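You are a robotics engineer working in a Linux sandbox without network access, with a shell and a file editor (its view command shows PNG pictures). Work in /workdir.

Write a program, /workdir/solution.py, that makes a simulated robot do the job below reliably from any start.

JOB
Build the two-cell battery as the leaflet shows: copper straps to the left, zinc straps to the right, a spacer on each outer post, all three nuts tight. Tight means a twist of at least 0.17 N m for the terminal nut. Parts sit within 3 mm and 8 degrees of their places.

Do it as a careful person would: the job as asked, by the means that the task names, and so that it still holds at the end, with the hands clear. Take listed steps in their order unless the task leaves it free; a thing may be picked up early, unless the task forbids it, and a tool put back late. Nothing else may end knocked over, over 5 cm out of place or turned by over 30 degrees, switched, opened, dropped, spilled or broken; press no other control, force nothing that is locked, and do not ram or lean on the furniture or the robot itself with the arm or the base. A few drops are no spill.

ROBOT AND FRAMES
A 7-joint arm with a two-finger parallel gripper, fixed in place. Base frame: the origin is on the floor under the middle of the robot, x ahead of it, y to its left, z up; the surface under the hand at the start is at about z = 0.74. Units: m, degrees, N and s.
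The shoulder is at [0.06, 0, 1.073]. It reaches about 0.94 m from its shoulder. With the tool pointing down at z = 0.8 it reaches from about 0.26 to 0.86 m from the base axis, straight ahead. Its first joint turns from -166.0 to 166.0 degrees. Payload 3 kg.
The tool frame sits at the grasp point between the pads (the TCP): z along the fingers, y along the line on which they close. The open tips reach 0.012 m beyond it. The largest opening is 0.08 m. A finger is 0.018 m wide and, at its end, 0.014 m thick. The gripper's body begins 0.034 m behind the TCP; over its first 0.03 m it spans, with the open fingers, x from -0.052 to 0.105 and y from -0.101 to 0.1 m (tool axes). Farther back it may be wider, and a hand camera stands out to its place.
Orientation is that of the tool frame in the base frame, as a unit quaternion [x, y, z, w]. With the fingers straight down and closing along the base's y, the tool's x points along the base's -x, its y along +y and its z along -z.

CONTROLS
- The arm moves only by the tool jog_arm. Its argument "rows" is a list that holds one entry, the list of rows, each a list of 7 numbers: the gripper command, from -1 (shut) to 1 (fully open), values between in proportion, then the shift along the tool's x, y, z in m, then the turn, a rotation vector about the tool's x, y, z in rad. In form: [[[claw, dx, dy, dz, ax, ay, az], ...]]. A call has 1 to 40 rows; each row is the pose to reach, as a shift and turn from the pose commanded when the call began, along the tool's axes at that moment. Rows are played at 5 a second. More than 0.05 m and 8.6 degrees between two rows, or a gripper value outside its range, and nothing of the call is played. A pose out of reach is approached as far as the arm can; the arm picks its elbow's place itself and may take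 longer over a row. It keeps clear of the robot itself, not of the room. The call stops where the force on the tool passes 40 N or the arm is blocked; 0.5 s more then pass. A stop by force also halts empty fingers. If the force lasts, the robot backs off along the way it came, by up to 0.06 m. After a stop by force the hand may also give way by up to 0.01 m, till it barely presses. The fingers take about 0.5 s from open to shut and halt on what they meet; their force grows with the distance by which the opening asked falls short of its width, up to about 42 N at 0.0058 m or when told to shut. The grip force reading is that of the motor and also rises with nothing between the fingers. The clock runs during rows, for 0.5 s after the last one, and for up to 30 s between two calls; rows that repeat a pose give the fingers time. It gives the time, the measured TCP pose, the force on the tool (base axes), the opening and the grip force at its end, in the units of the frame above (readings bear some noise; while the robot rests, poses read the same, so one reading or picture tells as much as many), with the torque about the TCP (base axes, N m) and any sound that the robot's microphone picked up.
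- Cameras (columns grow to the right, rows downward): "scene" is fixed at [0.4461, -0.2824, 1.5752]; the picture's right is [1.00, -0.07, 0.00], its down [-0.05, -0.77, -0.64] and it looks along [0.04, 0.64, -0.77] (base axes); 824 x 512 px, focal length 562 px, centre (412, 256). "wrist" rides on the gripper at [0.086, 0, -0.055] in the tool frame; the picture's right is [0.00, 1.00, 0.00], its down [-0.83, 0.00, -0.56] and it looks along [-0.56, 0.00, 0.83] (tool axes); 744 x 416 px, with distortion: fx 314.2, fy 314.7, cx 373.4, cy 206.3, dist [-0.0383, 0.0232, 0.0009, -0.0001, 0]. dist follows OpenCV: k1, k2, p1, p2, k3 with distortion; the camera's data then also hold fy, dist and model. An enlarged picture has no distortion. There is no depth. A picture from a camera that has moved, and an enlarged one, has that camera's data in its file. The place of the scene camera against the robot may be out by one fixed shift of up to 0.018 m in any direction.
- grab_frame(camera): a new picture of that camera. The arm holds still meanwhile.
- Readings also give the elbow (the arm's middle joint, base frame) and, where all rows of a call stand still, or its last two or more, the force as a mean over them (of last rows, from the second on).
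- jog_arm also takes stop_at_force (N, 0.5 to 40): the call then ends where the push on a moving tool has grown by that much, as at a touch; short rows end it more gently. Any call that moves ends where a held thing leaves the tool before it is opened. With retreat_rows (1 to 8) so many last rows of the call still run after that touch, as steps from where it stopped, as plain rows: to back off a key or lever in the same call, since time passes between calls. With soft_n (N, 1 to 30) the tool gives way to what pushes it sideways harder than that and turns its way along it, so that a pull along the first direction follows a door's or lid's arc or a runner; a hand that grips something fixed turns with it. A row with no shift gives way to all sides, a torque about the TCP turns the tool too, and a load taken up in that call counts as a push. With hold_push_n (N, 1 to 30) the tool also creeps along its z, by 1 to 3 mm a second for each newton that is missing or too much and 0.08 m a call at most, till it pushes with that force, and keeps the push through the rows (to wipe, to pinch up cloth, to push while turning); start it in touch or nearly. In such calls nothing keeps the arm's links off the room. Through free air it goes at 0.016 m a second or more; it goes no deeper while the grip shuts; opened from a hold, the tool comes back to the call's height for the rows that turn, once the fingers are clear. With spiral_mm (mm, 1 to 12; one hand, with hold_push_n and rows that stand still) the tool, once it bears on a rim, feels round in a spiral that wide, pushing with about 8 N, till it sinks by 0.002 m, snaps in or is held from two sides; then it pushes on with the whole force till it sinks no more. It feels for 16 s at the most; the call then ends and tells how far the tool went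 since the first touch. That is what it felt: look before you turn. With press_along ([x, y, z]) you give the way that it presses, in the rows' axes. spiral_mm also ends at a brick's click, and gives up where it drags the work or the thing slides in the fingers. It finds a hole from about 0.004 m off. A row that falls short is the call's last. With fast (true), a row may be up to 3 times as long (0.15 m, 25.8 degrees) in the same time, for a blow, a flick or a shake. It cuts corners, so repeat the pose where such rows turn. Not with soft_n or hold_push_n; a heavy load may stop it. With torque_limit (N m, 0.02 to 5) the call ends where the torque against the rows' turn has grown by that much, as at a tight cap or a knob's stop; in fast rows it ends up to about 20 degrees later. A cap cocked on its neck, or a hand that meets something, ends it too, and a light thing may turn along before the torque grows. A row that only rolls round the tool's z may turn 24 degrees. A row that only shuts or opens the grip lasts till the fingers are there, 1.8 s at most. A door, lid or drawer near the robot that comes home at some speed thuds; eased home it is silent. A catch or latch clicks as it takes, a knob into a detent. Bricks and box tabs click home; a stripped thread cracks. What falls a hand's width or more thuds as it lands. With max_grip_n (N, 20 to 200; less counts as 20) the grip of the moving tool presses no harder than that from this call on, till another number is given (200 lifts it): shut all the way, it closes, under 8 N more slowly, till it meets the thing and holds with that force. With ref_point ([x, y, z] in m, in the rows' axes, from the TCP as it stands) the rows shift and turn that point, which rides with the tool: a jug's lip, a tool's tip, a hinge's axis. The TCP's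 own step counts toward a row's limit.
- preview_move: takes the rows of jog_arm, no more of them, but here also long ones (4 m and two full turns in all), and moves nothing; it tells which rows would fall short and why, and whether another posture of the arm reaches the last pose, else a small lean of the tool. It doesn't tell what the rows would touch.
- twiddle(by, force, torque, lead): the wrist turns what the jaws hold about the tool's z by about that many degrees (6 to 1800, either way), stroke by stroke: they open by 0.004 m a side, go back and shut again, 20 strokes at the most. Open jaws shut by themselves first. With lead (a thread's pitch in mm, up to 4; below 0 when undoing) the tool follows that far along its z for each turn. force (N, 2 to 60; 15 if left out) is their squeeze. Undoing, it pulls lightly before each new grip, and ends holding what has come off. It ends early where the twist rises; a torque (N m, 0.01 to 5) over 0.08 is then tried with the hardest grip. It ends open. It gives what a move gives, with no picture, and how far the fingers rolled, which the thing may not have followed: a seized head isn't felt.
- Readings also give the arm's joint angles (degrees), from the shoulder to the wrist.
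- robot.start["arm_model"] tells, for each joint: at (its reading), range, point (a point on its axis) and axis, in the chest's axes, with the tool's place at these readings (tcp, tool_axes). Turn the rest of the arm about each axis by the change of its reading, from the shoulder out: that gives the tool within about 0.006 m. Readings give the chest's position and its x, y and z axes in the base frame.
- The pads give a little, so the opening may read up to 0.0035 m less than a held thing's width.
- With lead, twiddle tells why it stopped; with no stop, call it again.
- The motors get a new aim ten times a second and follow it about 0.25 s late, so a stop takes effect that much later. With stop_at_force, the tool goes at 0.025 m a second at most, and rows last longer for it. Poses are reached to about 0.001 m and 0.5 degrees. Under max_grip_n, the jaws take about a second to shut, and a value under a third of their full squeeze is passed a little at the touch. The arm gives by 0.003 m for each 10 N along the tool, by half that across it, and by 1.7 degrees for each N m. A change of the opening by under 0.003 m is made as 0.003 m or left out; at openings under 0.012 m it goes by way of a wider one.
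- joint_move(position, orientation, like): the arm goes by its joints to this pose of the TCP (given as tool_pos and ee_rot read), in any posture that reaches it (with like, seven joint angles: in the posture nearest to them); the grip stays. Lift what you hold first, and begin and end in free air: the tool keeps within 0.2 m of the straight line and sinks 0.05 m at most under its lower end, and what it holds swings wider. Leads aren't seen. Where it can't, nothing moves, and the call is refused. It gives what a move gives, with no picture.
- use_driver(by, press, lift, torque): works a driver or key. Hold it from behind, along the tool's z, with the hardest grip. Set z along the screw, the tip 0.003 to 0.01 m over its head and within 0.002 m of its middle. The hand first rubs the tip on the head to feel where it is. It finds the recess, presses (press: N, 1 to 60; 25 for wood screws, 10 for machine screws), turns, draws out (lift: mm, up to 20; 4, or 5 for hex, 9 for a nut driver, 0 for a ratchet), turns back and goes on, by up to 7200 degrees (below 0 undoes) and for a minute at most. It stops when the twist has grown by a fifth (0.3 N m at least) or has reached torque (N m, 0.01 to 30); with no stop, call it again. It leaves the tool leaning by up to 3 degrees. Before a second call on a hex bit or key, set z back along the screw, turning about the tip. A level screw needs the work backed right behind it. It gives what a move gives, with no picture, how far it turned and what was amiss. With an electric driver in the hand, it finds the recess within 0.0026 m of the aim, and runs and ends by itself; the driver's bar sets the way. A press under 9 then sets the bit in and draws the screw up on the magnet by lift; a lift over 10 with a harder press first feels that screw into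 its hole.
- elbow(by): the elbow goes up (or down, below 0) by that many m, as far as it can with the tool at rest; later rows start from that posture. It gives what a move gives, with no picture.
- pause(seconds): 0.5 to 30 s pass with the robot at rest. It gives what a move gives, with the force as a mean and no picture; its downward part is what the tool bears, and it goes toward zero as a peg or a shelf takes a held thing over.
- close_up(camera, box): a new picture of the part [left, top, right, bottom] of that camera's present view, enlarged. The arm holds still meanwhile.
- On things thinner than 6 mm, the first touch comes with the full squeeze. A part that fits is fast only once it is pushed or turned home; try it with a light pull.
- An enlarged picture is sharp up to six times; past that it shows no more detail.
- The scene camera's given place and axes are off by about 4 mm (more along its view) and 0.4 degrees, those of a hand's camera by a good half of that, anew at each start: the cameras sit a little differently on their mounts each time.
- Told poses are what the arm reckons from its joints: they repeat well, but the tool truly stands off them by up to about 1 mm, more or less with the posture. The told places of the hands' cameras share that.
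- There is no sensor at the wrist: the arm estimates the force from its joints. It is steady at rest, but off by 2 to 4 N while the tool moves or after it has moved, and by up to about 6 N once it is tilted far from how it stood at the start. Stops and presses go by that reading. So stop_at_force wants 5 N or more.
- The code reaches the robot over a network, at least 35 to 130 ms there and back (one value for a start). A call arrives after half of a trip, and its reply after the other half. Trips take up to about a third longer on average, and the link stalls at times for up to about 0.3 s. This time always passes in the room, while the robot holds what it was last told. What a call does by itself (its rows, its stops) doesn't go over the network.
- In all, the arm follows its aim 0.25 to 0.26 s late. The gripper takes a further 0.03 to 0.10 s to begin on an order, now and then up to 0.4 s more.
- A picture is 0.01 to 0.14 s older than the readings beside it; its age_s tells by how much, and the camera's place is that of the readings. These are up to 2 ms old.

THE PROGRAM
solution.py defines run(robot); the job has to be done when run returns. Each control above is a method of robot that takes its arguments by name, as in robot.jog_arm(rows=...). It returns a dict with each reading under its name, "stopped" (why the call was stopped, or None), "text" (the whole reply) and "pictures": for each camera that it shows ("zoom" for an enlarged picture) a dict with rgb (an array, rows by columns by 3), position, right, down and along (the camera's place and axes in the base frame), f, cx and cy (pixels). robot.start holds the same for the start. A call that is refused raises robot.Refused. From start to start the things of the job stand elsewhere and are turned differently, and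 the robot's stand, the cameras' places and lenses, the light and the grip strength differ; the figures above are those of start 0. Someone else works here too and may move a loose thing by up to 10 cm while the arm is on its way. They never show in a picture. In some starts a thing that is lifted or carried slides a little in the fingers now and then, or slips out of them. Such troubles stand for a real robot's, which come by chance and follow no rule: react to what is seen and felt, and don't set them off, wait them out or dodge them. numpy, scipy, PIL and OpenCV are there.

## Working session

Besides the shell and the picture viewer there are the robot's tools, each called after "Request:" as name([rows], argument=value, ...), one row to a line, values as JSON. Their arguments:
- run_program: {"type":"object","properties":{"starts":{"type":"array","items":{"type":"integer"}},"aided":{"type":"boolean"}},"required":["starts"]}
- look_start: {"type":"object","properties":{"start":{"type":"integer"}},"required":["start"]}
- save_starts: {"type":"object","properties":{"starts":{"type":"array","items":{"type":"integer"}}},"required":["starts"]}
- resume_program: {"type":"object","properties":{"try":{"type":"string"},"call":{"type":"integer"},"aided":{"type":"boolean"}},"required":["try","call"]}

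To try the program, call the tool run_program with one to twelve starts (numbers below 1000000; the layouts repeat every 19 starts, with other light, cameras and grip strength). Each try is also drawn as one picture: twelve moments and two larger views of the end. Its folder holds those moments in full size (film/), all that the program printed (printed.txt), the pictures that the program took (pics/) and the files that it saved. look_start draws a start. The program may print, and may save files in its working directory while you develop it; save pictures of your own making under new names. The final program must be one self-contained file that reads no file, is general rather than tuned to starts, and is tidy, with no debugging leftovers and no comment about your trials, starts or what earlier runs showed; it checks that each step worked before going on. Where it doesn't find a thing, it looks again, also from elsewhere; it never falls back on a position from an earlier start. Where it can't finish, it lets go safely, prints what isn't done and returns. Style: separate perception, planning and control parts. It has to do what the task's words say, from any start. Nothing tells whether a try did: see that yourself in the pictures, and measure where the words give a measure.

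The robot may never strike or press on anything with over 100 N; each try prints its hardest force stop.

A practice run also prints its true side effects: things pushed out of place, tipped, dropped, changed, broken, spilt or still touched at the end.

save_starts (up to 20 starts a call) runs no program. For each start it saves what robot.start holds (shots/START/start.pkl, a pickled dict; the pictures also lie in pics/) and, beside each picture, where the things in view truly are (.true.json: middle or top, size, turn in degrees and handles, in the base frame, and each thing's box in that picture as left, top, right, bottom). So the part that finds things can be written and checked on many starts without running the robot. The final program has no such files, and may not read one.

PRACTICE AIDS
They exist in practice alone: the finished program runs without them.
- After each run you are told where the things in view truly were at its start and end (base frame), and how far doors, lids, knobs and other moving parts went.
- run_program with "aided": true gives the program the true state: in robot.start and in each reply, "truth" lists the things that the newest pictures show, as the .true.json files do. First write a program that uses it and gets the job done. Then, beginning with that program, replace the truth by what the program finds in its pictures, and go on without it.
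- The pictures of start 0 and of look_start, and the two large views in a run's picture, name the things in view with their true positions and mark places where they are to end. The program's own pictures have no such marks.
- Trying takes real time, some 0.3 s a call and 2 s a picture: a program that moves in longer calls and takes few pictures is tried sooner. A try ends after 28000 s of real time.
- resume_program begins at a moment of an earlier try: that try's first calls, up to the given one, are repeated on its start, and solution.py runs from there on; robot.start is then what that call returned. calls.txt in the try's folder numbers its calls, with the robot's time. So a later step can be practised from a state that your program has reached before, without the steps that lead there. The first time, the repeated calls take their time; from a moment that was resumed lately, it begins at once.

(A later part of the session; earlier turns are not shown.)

Request:
run_program(starts=[59,61,65,67,70,72], aided=true)

```text
start 59: the program ran to its end; ended at 443 s after 176 calls; force stops 0; side effects: none; picture: runs/021_start59/film.png
truly, at the start (base frame, m): battery jar middle [0.191, 0.472, 0.769], turned 12.0 degrees; copper sleeve middle [0.402, 0.591, 0.785], turned -10.0 degrees; porous pot middle [0.525, 0.171, 0.781], turned 120.0 degrees; zinc rod middle [0.699, 0.228, 0.797], turned -47.0 degrees; spacer washer middle [0.474, 0.137, 0.758], turned -45.0 degrees; battery jar middle [0.276, 0.223, 0.769], turned -133.0 degrees; copper sleeve middle [0.264, 0.375, 0.785], turned 36.0 degrees; porous pot middle [0.579, 0.078, 0.781], turned -73.0 degrees; zinc rod middle [0.737, 0.264, 0.797], turned -47.0 degrees; spacer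 washer middle [0.509, 0.101, 0.758], turned -45.0 degrees; terminal nut middle [0.351, 0.327, 0.747], turned -33.0 degrees; terminal nut middle [0.299, 0.287, 0.747], turned -140.0 degrees; terminal nut middle [0.371, 0.135, 0.747], turned -72.0 degrees; parts board middle [0.438, 0.172, 0.748], turned -45.0 degrees; weight tray middle [0.113, 0.707, 0.907], turned -45.0 degrees
truly, at the end (base frame, m): battery jar middle [0.564, 0.238, 0.781], turned -34.0 degrees; copper sleeve middle [0.552, 0.251, 0.801], turned -45.0 degrees; porous pot middle [0.186, 0.4, 0.757], turned 121.0 degrees; zinc rod middle [0.699, 0.228, 0.797], turned -47.0 degrees; spacer washer middle [0.473, 0.136, 0.758], turned -45.0 degrees; battery jar middle [0.494, 0.31, 0.781], turned -119.0 degrees; copper sleeve middle [0.482, 0.322, 0.801], turned -45.0 degrees; porous pot middle [0.495, 0.309, 0.797], turned 2.0 degrees; zinc rod middle [0.737, 0.264, 0.797], turned -47.0 degrees; spacer washer middle [0.508, 0.1, 0.758], turned -45.0 degrees; terminal nut middle [0.351, 0.327, 0.747], turned -33.0 degrees; terminal nut middle [0.299, 0.287, 0.747], turned -140.0 degrees; terminal nut middle [0.371, 0.135, 0.747], turned -72.0 degrees; 20 g calibration weight middle [0.127, 0.693, 0.916], turned -45.0 degrees; weight tray middle [0.113, 0.707, 0.907], turned -45.0 degrees; 50 g calibration weight middle [0.105, 0.716, 0.92], turned -45.0 degrees
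right copper sleeve: the part slipped out of the fingers
left porous pot: the part slipped out of the fingers
right porous pot: the part slipped out of the fingers
Stopped: there is no porous pot that the hand can get at
Not done: right porous pot, left spacer, right spacer, left zinc rod, right zinc rod, left nut, middle nut, right nut
real 599 cpu 76 s 381 MB sim 443.0

start 61: the program ran to its end; ended at 679 s after 270 calls; force stops 0; side effects: none; picture: runs/021_start61/film.png
truly, at the start (base frame, m): battery jar middle [0.545, 0.6, 0.769], turned -121.0 degrees; copper sleeve middle [0.308, 0.706, 0.785], turned 94.0 degrees; porous pot middle [0.779, 0.419, 0.781], turned -122.0 degrees; zinc rod middle [0.694, 0.298, 0.797], turned -53.0 degrees; spacer washer middle [0.54, 0.29, 0.758], turned -44.0 degrees; battery jar middle [0.26, 0.549, 0.769], turned -156.0 degrees; copper sleeve middle [0.439, 0.688, 0.785], turned 50.0 degrees; porous pot middle [0.578, 0.112, 0.781], turned 173.0 degrees; zinc rod middle [0.736, 0.329, 0.797], turned -53.0 degrees; spacer washer middle [0.575, 0.255, 0.758], turned -44.0 degrees; terminal nut middle [0.36, 0.514, 0.747], turned -112.0 degrees; terminal nut middle [0.407, 0.476, 0.747], turned -3.0 degrees; terminal nut middle [0.482, 0.261, 0.747], turned -69.0 degrees
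truly, at the end (base frame, m): battery jar middle [0.599, 0.416, 0.781], turned -45.0 degrees; copper sleeve middle [0.517, 0.499, 0.801], turned -45.0 degrees; porous pot middle [0.598, 0.415, 0.797], turned -140.0 degrees; zinc rod middle [0.547, 0.468, 0.813], turned -45.0 degrees; spacer washer middle [0.635, 0.381, 0.844], turned -39.0 degrees; battery jar middle [0.529, 0.486, 0.781], turned -172.0 degrees; copper sleeve middle [0.586, 0.428, 0.801], turned -46.0 degrees; porous pot middle [0.529, 0.485, 0.797], turned -112.0 degrees; zinc rod middle [0.699, 0.437, 0.748], turned 41.0 degrees; spacer washer middle [0.494, 0.522, 0.848], turned -35.0 degrees; terminal nut middle [0.36, 0.514, 0.747], turned -112.0 degrees; terminal nut middle [0.407, 0.476, 0.747], turned -3.0 degrees; terminal nut middle [0.482, 0.261, 0.747], turned -69.0 degrees; parts board middle [0.498, 0.326, 0.748], turned -36.0 degrees; rod block middle [0.714, 0.314, 0.76], turned -53.0 degrees; leaflet middle [0.719, 0.748, 0.873], turned -53.0 degrees
truly, parts that move: lab balance side door slides from 0 (shut) to 108 (open) mm: 0 at the start, 0 to 0 on the way, 0 at the end
right porous pot: the part slipped out of the fingers
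left spacer: the part slipped out of the fingers
right spacer: the part slipped out of the fingers
left zinc rod: the part slipped out of the fingers
Stopped: there is no zinc rod that the hand can get at
Not done: right zinc rod, left nut, middle nut, right nut
real 894 cpu 125 s 409 MB sim 678.9

start 65: the program ran to its end; ended at 767 s after 327 calls; force stops 0; side effects: none; picture: runs/021_start65/film.png
truly, at the start (base frame, m): battery jar middle [0.519, 0.064, 0.769], turned -161.0 degrees; copper sleeve middle [0.311, 0.467, 0.785], turned -21.0 degrees; porous pot middle [0.619, 0.371, 0.781], turned -59.0 degrees; zinc rod middle [0.714, 0.218, 0.797], turned -82.0 degrees; spacer washer middle [0.529, 0.214, 0.758], turned -51.0 degrees; battery jar middle [0.177, 0.488, 0.769], turned 104.0 degrees; copper sleeve middle [0.324, 0.626, 0.785], turned -57.0 degrees; porous pot middle [0.658, 0.034, 0.781], turned 167.0 degrees; zinc rod middle [0.766, 0.225, 0.797], turned -82.0 degrees; spacer washer middle [0.56, 0.175, 0.758], turned -51.0 degrees; terminal nut middle [0.349, 0.272, 0.747], turned -166.0 degrees; terminal nut middle [0.407, 0.227, 0.747], turned 134.0 degrees; terminal nut middle [0.421, 0.167, 0.747], turned -68.0 degrees; weight tray middle [0.113, 0.778, 0.907], turned -45.0 degrees; parts board middle [0.497, 0.253, 0.748], turned -51.0 degrees
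truly, at the end (base frame, m): battery jar middle [0.564, 0.31, 0.781], turned -40.0 degrees; copper sleeve middle [0.481, 0.393, 0.801], turned -44.0 degrees; porous pot middle [0.494, 0.38, 0.797], turned 31.0 degrees; zinc rod middle [0.512, 0.362, 0.813], turned -45.0 degrees; spacer washer middle [0.6, 0.275, 0.844], turned -22.0 degrees; battery jar middle [0.493, 0.38, 0.781], turned 81.0 degrees; copper sleeve middle [0.552, 0.322, 0.801], turned -45.0 degrees; porous pot middle [0.564, 0.31, 0.797], turned -95.0 degrees; zinc rod middle [0.825, 0.286, 0.756], turned 50.0 degrees; spacer washer middle [0.458, 0.416, 0.848], turned -52.0 degrees; terminal nut middle [0.349, 0.272, 0.747], turned -166.0 degrees; terminal nut middle [0.407, 0.227, 0.747], turned 134.0 degrees; terminal nut middle [0.421, 0.167, 0.747], turned -68.0 degrees; rod block middle [0.739, 0.221, 0.76], turned -83.0 degrees; leaflet middle [0.758, 0.531, 0.873], turned -48.0 degrees; parts board middle [0.497, 0.253, 0.748], turned -51.0 degrees
right copper sleeve: the part slipped out of the fingers
left porous pot: the part slipped out of the fingers
right porous pot: the part slipped out of the fingers
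right zinc rod: the part slipped out of the fingers
Stopped: there is no zinc rod that the hand can get at
Not done: right zinc rod, left nut, middle nut, right nut
real 1045 cpu 151 s 427 MB sim 766.7

start 67: the program ran to its end; ended at 455 s after 134 calls; force stops 0; side effects: none; picture: runs/021_start67/film.png
truly, at the start (base frame, m): battery jar middle [0.406, 0.521, 0.769], turned 126.0 degrees; copper sleeve middle [0.197, 0.369, 0.785], turned 79.0 degrees; porous pot middle [0.531, 0.405, 0.781], turned 37.0 degrees; zinc rod middle [0.718, 0.153, 0.797], turned -42.0 degrees; spacer washer middle [0.477, 0.199, 0.758], turned -48.0 degrees; battery jar middle [0.115, 0.462, 0.769], turned 111.0 degrees; copper sleeve middle [0.291, 0.598, 0.785], turned 30.0 degrees; porous pot middle [0.456, 0.1, 0.781], turned 112.0 degrees; zinc rod middle [0.753, 0.191, 0.797], turned -42.0 degrees; spacer washer middle [0.51, 0.162, 0.758], turned -48.0 degrees; terminal nut middle [0.37, 0.199, 0.747], turned 124.0 degrees; terminal nut middle [0.379, 0.311, 0.755], turned -179.0 degrees; terminal nut middle [0.294, 0.328, 0.747], turned 163.0 degrees; safety spectacles middle [-0.076, 0.644, 0.924], turned -55.0 degrees
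truly, at the end (base frame, m): battery jar middle [0.194, 0.469, 0.77], turned 171.0 degrees; porous pot middle [0.531, 0.405, 0.781], turned 37.0 degrees; zinc rod middle [0.718, 0.153, 0.797], turned -42.0 degrees; spacer washer middle [0.477, 0.199, 0.758], turned -48.0 degrees; battery jar middle [0.459, 0.345, 0.781], turned 80.0 degrees; copper sleeve middle [0.291, 0.598, 0.785], turned 30.0 degrees; porous pot middle [0.456, 0.1, 0.781], turned 112.0 degrees; zinc rod middle [0.753, 0.191, 0.797], turned -42.0 degrees; spacer washer middle [0.51, 0.162, 0.758], turned -48.0 degrees; terminal nut middle [0.379, 0.311, 0.755], turned -179.0 degrees; leaflet middle [0.767, 0.504, 0.873], turned -37.0 degrees; rod block middle [0.735, 0.173, 0.76], turned -42.0 degrees; parts board middle [0.444, 0.237, 0.748], turned -48.0 degrees
left jar: the part slipped out of the fingers
Stopped: there is no jar that the hand can get at
Not done: right jar, left copper sleeve, right copper sleeve, left porous pot, right porous pot, left spacer, right spacer, left zinc rod, right zinc rod, left nut, middle nut, right nut
real 1342 cpu 795 s 947 MB sim 454.7

start 70: the program ran to its end; ended at 864 s after 288 calls; force stops 0; side effects: none; picture: runs/021_start70/film.png
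truly, at the start (base frame, m): battery jar middle [0.103, 0.486, 0.769], turned 72.0 degrees; copper sleeve middle [0.418, 0.554, 0.785], turned 162.0 degrees; porous pot middle [0.493, 0.207, 0.781], turned 104.0 degrees; zinc rod middle [0.637, 0.289, 0.797], turned -28.0 degrees; spacer washer middle [0.334, 0.255, 0.758], turned -41.0 degrees; battery jar middle [0.226, 0.535, 0.769], turned 91.0 degrees; copper sleeve middle [0.336, 0.639, 0.785], turned 13.0 degrees; porous pot middle [0.442, 0.244, 0.781], turned -163.0 degrees; zinc rod middle [0.662, 0.335, 0.797], turned -28.0 degrees; terminal nut middle [0.289, 0.393, 0.747], turned 110.0 degrees; terminal nut middle [0.244, 0.341, 0.755], turned 68.0 degrees; terminal nut middle [0.338, 0.349, 0.747], turned -163.0 degrees; safety spectacles middle [-0.146, 0.715, 0.924], turned -55.0 degrees; weight tray middle [0.007, 0.813, 0.907], turned -45.0 degrees
truly, at the end (base frame, m): battery jar middle [0.387, 0.415, 0.781], turned 42.0 degrees; copper sleeve middle [0.418, 0.554, 0.785], turned 162.0 degrees; porous pot middle [0.493, 0.207, 0.781], turned 104.0 degrees; zinc rod middle [0.637, 0.289, 0.797], turned -28.0 degrees; spacer washer middle [0.334, 0.255, 0.758], turned -41.0 degrees; battery jar middle [0.457, 0.344, 0.781], turned -60.0 degrees; copper sleeve middle [0.336, 0.639, 0.785], turned 13.0 degrees; porous pot middle [0.442, 0.244, 0.781], turned -163.0 degrees; zinc rod middle [0.662, 0.335, 0.797], turned -28.0 degrees; spacer washer middle [0.371, 0.222, 0.758], turned -41.0 degrees; terminal nut middle [0.289, 0.392, 0.747], turned 111.0 degrees; terminal nut middle [0.244, 0.341, 0.755], turned 68.0 degrees; terminal nut middle [0.338, 0.349, 0.747], turned -163.0 degrees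; parts board middle [0.296, 0.288, 0.748], turned -41.0 degrees; rod block middle [0.649, 0.312, 0.76], turned -28.0 degrees; leaflet middle [0.654, 0.574, 0.873], turned -48.0 degrees
right jar: the part slipped out of the fingers
right jar: the arm did not get there: there is no clear way
right jar: the arm did not get there: there is no clear way
right jar: the arm did not get there: there is no clear way
right jar: the arm did not get there: there is no clear way
right jar: the arm did not get there: there is no clear way
right jar: the arm did not get there: there is no clear way
right jar: the arm did not get there: there is no clear way
right jar: the arm did not get there: there is no clear way
right jar: the arm did not get there: there is no clear way
right jar: the arm did not get there: there is no clear way
Stopped: there is no jar that the hand can get at
Not done: right jar, left copper sleeve, right copper sleeve, left porous pot, right porous pot, left spacer, right spacer, left zinc rod, right zinc rod, left nut, middle nut, right nut
real 1085 cpu 253 s 439 MB sim 863.9

start 72: the program ran to its end; ended at 195 s after 66 calls; force stops 0; side effects: cell jar broken; picture: runs/021_start72/film.png
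truly, at the start (base frame, m): battery jar middle [0.308, 0.432, 0.769], turned -117.0 degrees; copper sleeve middle [0.228, 0.589, 0.785], turned -65.0 degrees; porous pot middle [0.678, 0.415, 0.781], turned -57.0 degrees; zinc rod middle [0.816, 0.264, 0.797], turned -42.0 degrees; spacer washer middle [0.53, 0.279, 0.758], turned -44.0 degrees; battery jar middle [0.204, 0.47, 0.769], turned 31.0 degrees; copper sleeve middle [0.352, 0.533, 0.785], turned 34.0 degrees; porous pot middle [0.627, 0.084, 0.781], turned 14.0 degrees; zinc rod middle [0.851, 0.303, 0.797], turned -42.0 degrees; spacer washer middle [0.566, 0.244, 0.758], turned -44.0 degrees; terminal nut middle [0.43, 0.287, 0.747], turned -35.0 degrees; terminal nut middle [0.336, 0.366, 0.747], turned 137.0 degrees; terminal nut middle [0.496, 0.166, 0.747], turned -57.0 degrees; parts board middle [0.494, 0.314, 0.748], turned -44.0 degrees
truly, at the end (base frame, m): battery jar middle [0.529, 0.415, 0.781], turned -116.0 degrees; copper sleeve middle [0.228, 0.589, 0.785], turned -65.0 degrees; porous pot middle [0.678, 0.415, 0.781], turned -57.0 degrees; zinc rod middle [0.816, 0.264, 0.797], turned -42.0 degrees; spacer washer middle [0.53, 0.279, 0.758], turned -44.0 degrees; copper sleeve middle [0.352, 0.533, 0.785], turned 34.0 degrees; porous pot middle [0.627, 0.084, 0.781], turned 14.0 degrees; zinc rod middle [0.851, 0.303, 0.797], turned -42.0 degrees; spacer washer middle [0.566, 0.244, 0.758], turned -44.0 degrees; terminal nut middle [0.43, 0.287, 0.747], turned -35.0 degrees; terminal nut middle [0.336, 0.366, 0.747], turned 137.0 degrees; terminal nut middle [0.496, 0.166, 0.747], turned -57.0 degrees; leaflet middle [0.834, 0.572, 0.873], turned -43.0 degrees; rod block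 middle [0.833, 0.284, 0.76], turned -42.0 degrees; parts board middle [0.494, 0.314, 0.748], turned -44.0 degrees
right jar: the part slipped out of the fingers
Stopped: there is no jar that the hand can get at
Not done: right jar, left copper sleeve, right copper sleeve, left porous pot, right porous pot, left spacer, right spacer, left zinc rod, right zinc rod, left nut, middle nut, right nut
real 725 cpu 396 s 984 MB sim 194.8
```

```bash
cd /workdir; ls; wc -l dev/src/*.py; for s in 59 61 65 67 70 72; do echo "--- $s"; grep -nE "^(==|!!|INJECT)" runs/021_start$s/log.txt | tail -25 | cut -c1-200; done
```

```text
dev
pics
runs
shots
solution.py
start0
  102 dev/src/10_geometry.py
  267 dev/src/20_shapes.py
   93 dev/src/25_scene.py
  250 dev/src/30_vision.py
  280 dev/src/35_search.py
  158 dev/src/40_planning.py
  346 dev/src/45_grasps.py
  166 dev/src/50_arm.py
  188 dev/src/60_lookout.py
  253 dev/src/70_job.py
 2103 total
--- 59
30:== left jar direct cost 1.8 depth 0.0180 off 0.0000 tilt 0/0 roll 44/69 r 0.31 at [0.276 0.225 0.74 ]  [real 92 cpu 24 s 381 MB]
53:== right jar direct cost 2.1 depth 0.0180 off 0.0030 tilt 0/0 roll 76/80 r 0.49 at [0.192 0.472 0.74 ]  [real 147 cpu 26 s 381 MB]
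76:== left copper sleeve direct cost 1.4 depth 0.0130 off 0.0000 tilt 0/0 roll -10/-66 r 0.44 at [0.278 0.386 0.74 ]  [real 193 cpu 29 s 381 MB]
102:== right copper sleeve direct cost 1.4 depth 0.0130 off 0.0000 tilt 0/0 roll -52/-56 r 0.69 at [0.42  0.59  0.741]  [real 236 cpu 30 s 381 MB]
109:INJECT at 0.062
110:!! right copper sleeve: the part slipped out of the fingers
129:== right copper sleeve STAGE copper sleeve 89>0 cost 11.5 depth 0.0330 off 0.0012 tilt 51/38 roll 137/28 r 0.54 at [0.377 0.479 0.765]  [real 271 cpu 36 s 381 MB]
150:== right copper sleeve direct cost 1.4 depth 0.0130 off 0.0000 tilt 0/0 roll -68/-56 r 0.46 at [0.235 0.422 0.74 ]  [real 320 cpu 38 s 381 MB]
176:== left porous pot direct cost 1.7 depth 0.0105 off 0.0000 tilt 0/0 roll 40/99 r 0.50 at [0.525 0.171 0.741]  [real 390 cpu 45 s 381 MB]
184:INJECT at 0.052
185:!! left porous pot: the part slipped out of the fingers
203:== left porous pot STAGE porous pot 78>90 cost 30.3 depth 0.0825 off 0.0076 tilt 52/38 roll 190/140 r 0.49 at [0.519 0.126 0.758]  [real 438 cpu 56 s 381 MB]
225:== left porous pot direct cost 1.7 depth 0.0105 off 0.0000 tilt 0/0 roll 51/99 r 0.52 at [0.578 0.079 0.741]  [real 501 cpu 62 s 381 MB]
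251:== right porous pot STAGE porous pot 90>0 cost 11.7 depth 0.0152 off 0.0014 tilt 45/45 roll -35/51 r 0.49 at [0.2   0.401 0.756]  [real 553 cpu 65 s 381 MB]
259:INJECT at 0.093
260:!! right porous pot: the part slipped out of the fingers
263:!! Stopped: there is no porous pot that the hand can get at
267:!! Not done: right porous pot, left spacer, right spacer, left zinc rod, right zinc rod, left nut, middle nut, right nut
--- 61
101:== right copper sleeve direct cost 1.8 depth 0.0116 off 0.0003 tilt 10/10 roll 4/-68 r 0.80 at [0.451 0.702 0.739]  [real 258 cpu 31 s 365 MB]
127:== left porous pot direct cost 1.7 depth 0.0105 off 0.0000 tilt 0/0 roll 48/89 r 0.53 at [0.578 0.111 0.74 ]  [real 309 cpu 37 s 365 MB]
151:== right porous pot direct cost 4.3 depth 0.0066 off 0.0003 tilt 10/10 roll -0/97 r 0.83 at [0.779 0.418 0.741]  [real 361 cpu 40 s 365 MB]
159:INJECT at 0.087
160:!! right porous pot: the part slipped out of the fingers
177:== right porous pot STAGE porous pot 47>0 cost 12.1 depth 0.0235 off 0.0046 tilt 12/52 roll 17/-43 r 0.77 at [0.773 0.411 0.752]  [real 412 cpu 49 s 365 MB]
199:== right porous pot direct cost 2.2 depth 0.0080 off 0.0000 tilt 0/0 roll 47/97 r 0.58 at [0.23 0.55 0.74]  [real 463 cpu 54 s 365 MB]
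222:== left spacer direct cost 1.9 depth 0.0055 off 0.0000 tilt 0/0 roll 19/40 r 0.57 at [0.575 0.254 0.756]  [real 509 cpu 56 s 366 MB]
229:INJECT at 0.063
230:!! left spacer: the part slipped out of the fingers
246:== left spacer direct cost 0.5 depth 0.0055 off 0.0000 tilt 0/0 roll 56/40 r 0.56 at [0.567 0.247 0.759]  [real 542 cpu 61 s 366 MB]
272:== right spacer direct cost 1.6 depth 0.0035 off 0.0000 tilt 0/0 roll 44/41 r 0.56 at [0.54  0.29  0.758]  [real 585 cpu 63 s 366 MB]
276:== right spacer direct cost 1.6 depth 0.0035 off 0.0000 tilt 0/0 roll 43/41 r 0.56 at [0.537 0.294 0.756]  [real 595 cpu 65 s 366 MB]
283:INJECT at 0.093
284:!! right spacer: the part slipped out of the fingers
300:== right spacer direct cost 1.6 depth 0.0035 off 0.0000 tilt 0/0 roll 44/41 r 0.56 at [0.535 0.291 0.758]  [real 631 cpu 71 s 366 MB]
325:== left zinc rod direct cost 0.2 depth 0.0180 off 0.0000 tilt 0/0 roll 99/89 r 0.75 at [0.72  0.348 0.746]  [real 670 cpu 72 s 366 MB]
332:INJECT at 0.067
333:!! left zinc rod: the part slipped out of the fingers
348:== left zinc rod direct cost 0.2 depth 0.0180 off 0.0000 tilt 0/0 roll 100/89 r 0.69 at [0.678 0.318 0.746]  [real 704 cpu 78 s 366 MB]
376:== right zinc rod PUSH [0.619 0.531 0.747] lean 90
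398:== right zinc rod PUSH [0.638 0.498 0.747] lean 90
420:== right zinc rod PUSH [0.566 0.459 0.749] lean 27
421:!! Stopped: there is no zinc rod that the hand can get at
425:!! Not done: right zinc rod, left nut, middle nut, right nut
--- 65
74:== left copper sleeve direct cost 1.5 depth 0.0130 off 0.0000 tilt 0/0 roll -66/-71 r 0.53 at [0.327 0.46  0.74 ]  [real 215 cpu 30 s 373 MB]
99:== right copper sleeve direct cost 1.6 depth 0.0130 off 0.0000 tilt 0/0 roll -78/-31 r 0.67 at [0.334 0.611 0.741]  [real 261 cpu 32 s 373 MB]
106:INJECT at 0.062
107:!! right copper sleeve: the part slipped out of the fingers
126:== right copper sleeve direct cost 1.6 depth 0.0130 off 0.0000 tilt 0/0 roll -79/-31 r 0.67 at [0.334 0.61  0.741]  [real 294 cpu 38 s 427 MB]
152:== left porous pot direct cost 1.7 depth 0.0105 off 0.0000 tilt 0/0 roll 42/94 r 0.60 at [0.658 0.035 0.741]  [real 357 cpu 45 s 427 MB]
160:INJECT at 0.07
161:!! left porous pot: the part slipped out of the fingers
179:== left porous pot direct cost 1.7 depth 0.0105 off 0.0000 tilt 0/0 roll 11/94 r 0.67 at [0.619 0.37  0.741]  [real 411 cpu 53 s 427 MB]
203:== right porous pot STAGE porous pot 90>12 cost 15.5 depth 0.0162 off 0.0047 tilt 30/48 roll 43/44 r 0.59 at [0.701 0.075 0.759]  [real 461 cpu 56 s 427 MB]
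208:== right porous pot STAGE porous pot 90>0 cost 13.5 depth 0.0335 off 0.0046 tilt 38/52 roll 40/44 r 0.63 at [0.644 0.017 0.757]  [real 472 cpu 58 s 427 MB]
216:INJECT at 0.062
217:!! right porous pot: the part slipped out of the fingers
234:== right porous pot STAGE porous pot 90>12 cost 15.5 depth 0.0162 off 0.0047 tilt 30/48 roll 46/44 r 0.56 at [0.678 0.052 0.759]  [real 511 cpu 64 s 427 MB]
239:== right porous pot STAGE porous pot 90>0 cost 12.0 depth 0.0332 off 0.0014 tilt 45/45 roll 42/44 r 0.61 at [ 0.622 -0.007  0.757]  [real 522 cpu 66 s 427 MB]
260:== right porous pot direct cost 1.7 depth 0.0105 off 0.0000 tilt 0/0 roll 44/104 r 0.57 at [0.635 0.008 0.74 ]  [real 569 cpu 70 s 427 MB]
284:== left spacer direct cost 1.6 depth 0.0035 off 0.0000 tilt 0/0 roll 71/44 r 0.53 at [0.56  0.175 0.758]  [real 615 cpu 72 s 427 MB]
310:== right spacer direct cost 2.0 depth 0.0055 off 0.0000 tilt 0/0 roll 20/48 r 0.51 at [0.528 0.214 0.757]  [real 653 cpu 74 s 427 MB]
335:== left zinc rod direct cost 0.2 depth 0.0180 off 0.0000 tilt 0/0 roll 77/94 r 0.69 at [0.71  0.243 0.746]  [real 694 cpu 76 s 427 MB]
361:== right zinc rod direct cost 0.2 depth 0.0180 off 0.0000 tilt 0/0 roll 78/104 r 0.75 at [0.762 0.251 0.746]  [real 735 cpu 77 s 427 MB]
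368:INJECT at 0.067
369:!! right zinc rod: the part slipped out of the fingers
386:== right zinc rod PUSH [0.828 0.256 0.747] lean 89
513:!! Stopped: there is no zinc rod that the hand can get at
516:!! Not done: right zinc rod, left nut, middle nut, right nut
--- 67
30:== left jar direct cost 1.9 depth 0.0180 off 0.0000 tilt 0/0 roll 34/124 r 0.63 at [0.406 0.521 0.74 ]  [real 102 cpu 24 s 369 MB]
37:INJECT at 0.087
38:!! left jar: the part slipped out of the fingers
60:== left jar direct cost 5.7 depth 0.0116 off 0.0063 tilt 10/10 roll 67/80 r 0.46 at [0.115 0.462 0.74 ]  [real 170 cpu 56 s 460 MB]
115:== right jar PUSH [0.737 0.476 0.8  ] lean 123
142:== right jar PUSH [0.757 0.461 0.78 ] lean 109
197:== right jar PUSH [0.701 0.454 0.767] lean 56
224:== right jar PUSH [0.7   0.452 0.772] lean 62
251:== right jar PUSH [0.697 0.45  0.771] lean 65
275:!! Stopped: there is no jar that the hand can get at
278:!! Not done: right jar, left copper sleeve, right copper sleeve, left porous pot, right porous pot, left spacer, right spacer, left zinc rod, right zinc rod, left nut, middle nut, right nut
--- 70
265:== right jar PUSH [0.459 0.344 0.808] lean 180
293:== right jar PUSH [0.459 0.345 0.804] lean 179
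294:!! right jar: the arm did not get there: there is no clear way
319:== right jar PUSH [0.458 0.344 0.808] lean 180
347:== right jar PUSH [0.458 0.346 0.806] lean 178
348:!! right jar: the arm did not get there: there is no clear way
373:== right jar PUSH [0.459 0.344 0.808] lean 177
374:!! right jar: the arm did not get there: there is no clear way
398:== right jar PUSH [0.459 0.345 0.806] lean 177
399:!! right jar: the arm did not get there: there is no clear way
423:== right jar PUSH [0.459 0.345 0.806] lean 176
424:!! right jar: the arm did not get there: there is no clear way
448:== right jar PUSH [0.459 0.345 0.806] lean 176
449:!! right jar: the arm did not get there: there is no clear way
473:== right jar PUSH [0.459 0.345 0.806] lean 176
474:!! right jar: the arm did not get there: there is no clear way
498:== right jar PUSH [0.458 0.345 0.806] lean 176
499:!! right jar: the arm did not get there: there is no clear way
524:== right jar PUSH [0.458 0.345 0.81 ] lean 180
552:== right jar PUSH [0.459 0.345 0.808] lean 180
580:== right jar PUSH [0.458 0.344 0.808] lean 180
607:== right jar PUSH [0.459 0.345 0.807] lean 179
634:== right jar PUSH [0.459 0.344 0.808] lean 180
659:!! Stopped: there is no jar that the hand can get at
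662:!! Not done: right jar, left copper sleeve, right copper sleeve, left porous pot, right porous pot, left spacer, right spacer, left zinc rod, right zinc rod, left nut, middle nut, right nut
--- 72
30:== left jar direct cost 2.1 depth 0.0180 off 0.0030 tilt 0/0 roll 45/64 r 0.50 at [0.31  0.432 0.74 ]  [real 100 cpu 24 s 367 MB]
53:== right jar direct cost 2.1 depth 0.0180 off 0.0030 tilt 0/0 roll 17/73 r 0.49 at [0.206 0.47  0.74 ]  [real 156 cpu 26 s 367 MB]
60:INJECT at 0.087
61:!! right jar: the part slipped out of the fingers
111:== right jar PUSH [0.87  0.452 0.793] lean 132
112:!! Stopped: there is no jar that the hand can get at
116:!! Not done: right jar, left copper sleeve, right copper sleeve, left porous pot, right porous pot, left spacer, right spacer, left zinc rod, right zinc rod, left nut, middle nut, right nut
```

```bash
cd /workdir; cat dev/src/70_job.py
```

```text
# ======================================================================================
# Control: the job
# ======================================================================================

TRIES = 16
SNUG, TIGHT = 0.15, 0.19


class Builder:
    """Fills the seats one after another, and checks each before it goes on."""

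    def __init__(self, robot):
        self.arm = Arm(robot)
        self.lookout = Lookout(self.arm)
        self.todo = leaflet_steps()
        self.doubts = []
        self.setbacks = 0

    @property
    def scene(self):
        return self.lookout.scene

    @property
    def base(self):
        return self.lookout.base.pose

    def build(self):
        self.lookout.survey()
        while self.todo:
            self.persist(self.todo[0])
            self.todo.pop(0)

    def persist(self, seat):
        """Works on a seat till it is filled, and recovers from setbacks."""
        for _ in range(TRIES):
            try:
                if self.fill(seat):
                    return
            except Setback as setback:
                print(f"{seat.name}: {setback}")
                self.setbacks += 1
                place = self.arm.tool[:3, 3]
                if not self.free_hand():
                    self.lookout.look_around(place, Thing(seat.shape, self.base @ seat.pose))
        raise Stuck(f"the {seat.name} did not work out")

    def fill(self, seat):
        """Brings a part to the seat, or on its way there. Tells whether the step is done."""
        part = next((thing for thing in self.scene.things if sits(thing, seat, self.base)), None)
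        if part:
            self.lookout.examine(part)
        else:
            transfer = self.choose(seat)
            if not self.approach(transfer):
                return False
            self.pick(transfer)
            if transfer.seat is not seat:
                self.set_down(transfer.target)
                return False
            part = self.put(transfer.target, seat)
        if sits(part, seat, self.base) and seat.shape is JAR and self.setbacks:
            self.sound(part)
        part.settled = sits(part, seat, self.base) and (
            seat.shape is not NUT or self.tighten(part, seat))
        return part.settled

    def choose(self, seat):
        """The next transfer for a seat. While there is none, the parts get a look and a push."""
        for turned in (0.0, 70.0, -60.0, 30.0, -30.0):
            transfer = plan_step(seat, self.base, self.scene)
            if not transfer:
                self.lookout.reconsider(seat.shape, turned)
                transfer = (plan_step(seat, self.base, self.scene)
                            or plan_step(seat, self.base, self.scene, clearing=True))
            if transfer:
                return transfer
            if not any(self.push(part) for part in self.scene.loose(seat.shape)):
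                break
        raise Stuck(f"there is no {seat.shape.name} that the hand can get at")

    def push(self, part):
        """Pushes a part toward the open and finds it again. Tells whether there was a way."""
        arm, stroke = self.arm, plan_push(part, self.scene)
        if not stroke:
            return False
        start, end = stroke
        self.lookout.travel(backed_off(start))
        arm.shut(GRIP)
        if not arm.feel(start):
            arm.move(end, stride=0.002, stop_at_force=TOUCH)
        arm.feel(shifted(arm.aim, 0.03 * UP + 0.15 * (start - end)[:3, 3]))
        self.lookout.look_around(part.pose[:3, 3])
        return True

    def approach(self, transfer):
        """Takes a close look at the part. Tells whether the plan for it still holds."""
        planned = transfer.part.pose @ transfer.grip
        self.arm.opening = WIDEST
        self.lookout.travel(backed_off(planned))
        self.lookout.inspect(transfer.part)
        distance, angle = separation(planned, transfer.part.pose @ transfer.grip)
        return distance < 0.005 and angle < 8.0

    def pick(self, transfer):
        arm, part = self.arm, transfer.part
        grasp = part.pose @ transfer.grip
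        across, arm.opening = openings(part.shape)
        arm.play(np.array([backed_off(grasp)] * 3))
        if arm.feel(grasp):
            raise Setback("the hand met something on its way to the part")
        arm.shut(GRIP if part.shape.body.bore > 0.01 else FIRM_GRIP)
        if abs(arm.width - across) > 0.004:
            raise Setback("the fingers missed the part")
        self.scene.take(part)
        arm.load = Thing(part.shape, invert(transfer.grip))

    def carry_over(self, target):
        """Brings the held part over a target. Gives how far it is above it."""
        lift = CARRY_Z - apply(target, self.arm.load.shape.hull)[:, 2].min()
        self.lookout.travel(self.arm.holding(target, lift))
        return lift

    def put(self, target, seat):
        """Carries the held part to a seat and lets go of it there."""
        arm = self.arm
        lift = self.carry_over(target)
        for _ in range(3):
            self.lookout.inspect_load()
            arm.hover(arm.holding(target, lift))
            self.lower(target, seat)
            if arm.has_lowered(target):
                return self.release(shifted(target, -seat.early * UP))
            arm.move(at_height(arm.aim, arm.holding(target, lift)[2, 3]), stride=0.01)
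        raise Setback("the part does not go down")

    def lower(self, target, seat):
        """Lowers the held part over its stud or into its hollow, as far as it will go."""
        arm = self.arm
        if seat.post is not None:
            if arm.feel(arm.holding(target, seat.depth + 0.016)):
                return
            target = shifted(target, self.lookout.inspect_load(self.base @ pose(seat.post * EX)))
        elif arm.feel(arm.holding(target, seat.depth + 0.003)):
            return
        arm.hover(arm.holding(target, seat.depth + 0.003))
        if arm.creep(arm.holding(target)) and not arm.has_lowered(target):
            arm.grope()

    def set_down(self, target):
        """Puts the held part on the table by touch, or a rod back into its block."""
        arm = self.arm
        if arm.load.shape is ROD and lean(target) < 20.0:
            self.put(target, SOCKET)
            return
        lift = self.carry_over(target)
        with suppress(Setback):
            self.lookout.inspect_load()
        arm.hover(arm.holding(target, lift))
        if not arm.feel(arm.holding(target, 0.006)):
            arm.hover(arm.holding(target, 0.006))
            arm.creep(arm.holding(target, -0.006))
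        self.release(target)

    def release(self, place):
        """Lets go of the held part, draws back and looks how it has come to rest."""
        arm, part = self.arm, Thing(self.arm.load.shape, place)
        self.scene.things.append(part)
        arm.open(openings(part.shape)[1])
        arm.feel(backed_off(arm.aim, 0.03))
        arm.opening = WIDEST
        arm.move(backed_off(arm.aim, BACK_OFF - 0.03))
        self.lookout.inspect(part)
        return part

    def sound(self, jar):
        """Glass shows too little to tell a jar's mouth from its floor, so the fingers feel."""
        arm, inside = self.arm, plan_sounding(jar, self.scene)
        self.lookout.travel(backed_off(inside))
        arm.shut(GRIP)
        arm.feel(backed_off(inside, 0.012))
        if arm.creep(inside):
            jar.pose = end_for_end(JAR, jar.pose)
        arm.move(backed_off(inside))

    def run_down(self, nut, home):
        """Runs a nut down its stud. Tells whether it has come down on the straps."""
        for _ in range(4):
            with self.hand_at(nut, home):
                snug = self.arm.twiddle(1800.0, SNUG)
            if nut.pose[2, 3] - home[2] < (0.002 if snug else 0.001):
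                return True
        return False

    def tighten(self, nut, seat):
        """Runs a nut down, wrenches it and tries its twist. Tells whether it is home."""
        home = apply(self.base @ seat.pose, -THREAD * UP)
        if not self.run_down(nut, home):
            return False
        for _ in range(3):
            with self.hand_at(nut, home):
                self.arm.wrench()
                tight = self.arm.twiddle(720.0, TIGHT)
            if tight:
                return True
        self.doubts.append(f"the {seat.name} could not be felt to be tight")
        return True

    @contextmanager
    def hand_at(self, nut, home):
        """Has the open fingers round a nut on its stud; then draws back and looks at the nut."""
        arm, grasp = self.arm, plan_twiddle(np.r_[home[:2], nut.pose[2, 3]])
        arm.opening = openings(NUT)[1]
        self.lookout.travel(backed_off(grasp, 0.03))
        if arm.feel(grasp):
            raise Setback("the hand met something on its way to the nut")
        wrist = arm.wrist
        yield
        nut.pose = shifted(nut.pose, (arm.tool - grasp)[2, 3] * UP)
        arm.feel(backed_off(arm.aim, 0.03))
        arm.wind_to(wrist)
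        self.lookout.inspect(nut)

    def free_hand(self):
        """Sets down what the hand holds and draws back. Tells whether a part was set down."""
        arm = self.arm
        with suppress(Setback):
            if arm.load:
                self.set_down(plan_set_down(arm.load, self.scene))
                return True
        with suppress(Setback):
            if arm.load:
                arm.feel(at_height(arm.aim, TABLE_Z))
        arm.open(min(arm.width + 2 * FINGER_GAP, WIDEST))
        arm.feel(backed_off(arm.aim, 0.03))
        return False

    def withdraw(self):
        if self.scene:
            self.free_hand()
            self.arm.move(at_height(self.arm.aim, max(self.arm.aim[2, 3], TABLE_Z + 0.25)))


def run(robot):
    builder = Builder(robot)
    try:
        builder.build()
    except (Stuck, robot.Refused) as trouble:
        print(f"Stopped: {trouble}")
    builder.withdraw()
    if builder.todo or builder.doubts:
        print("Not done:", ", ".join(builder.doubts + [seat.name for seat in builder.todo]))
    else:
        print("The battery is built and its three nuts are tight.")
```

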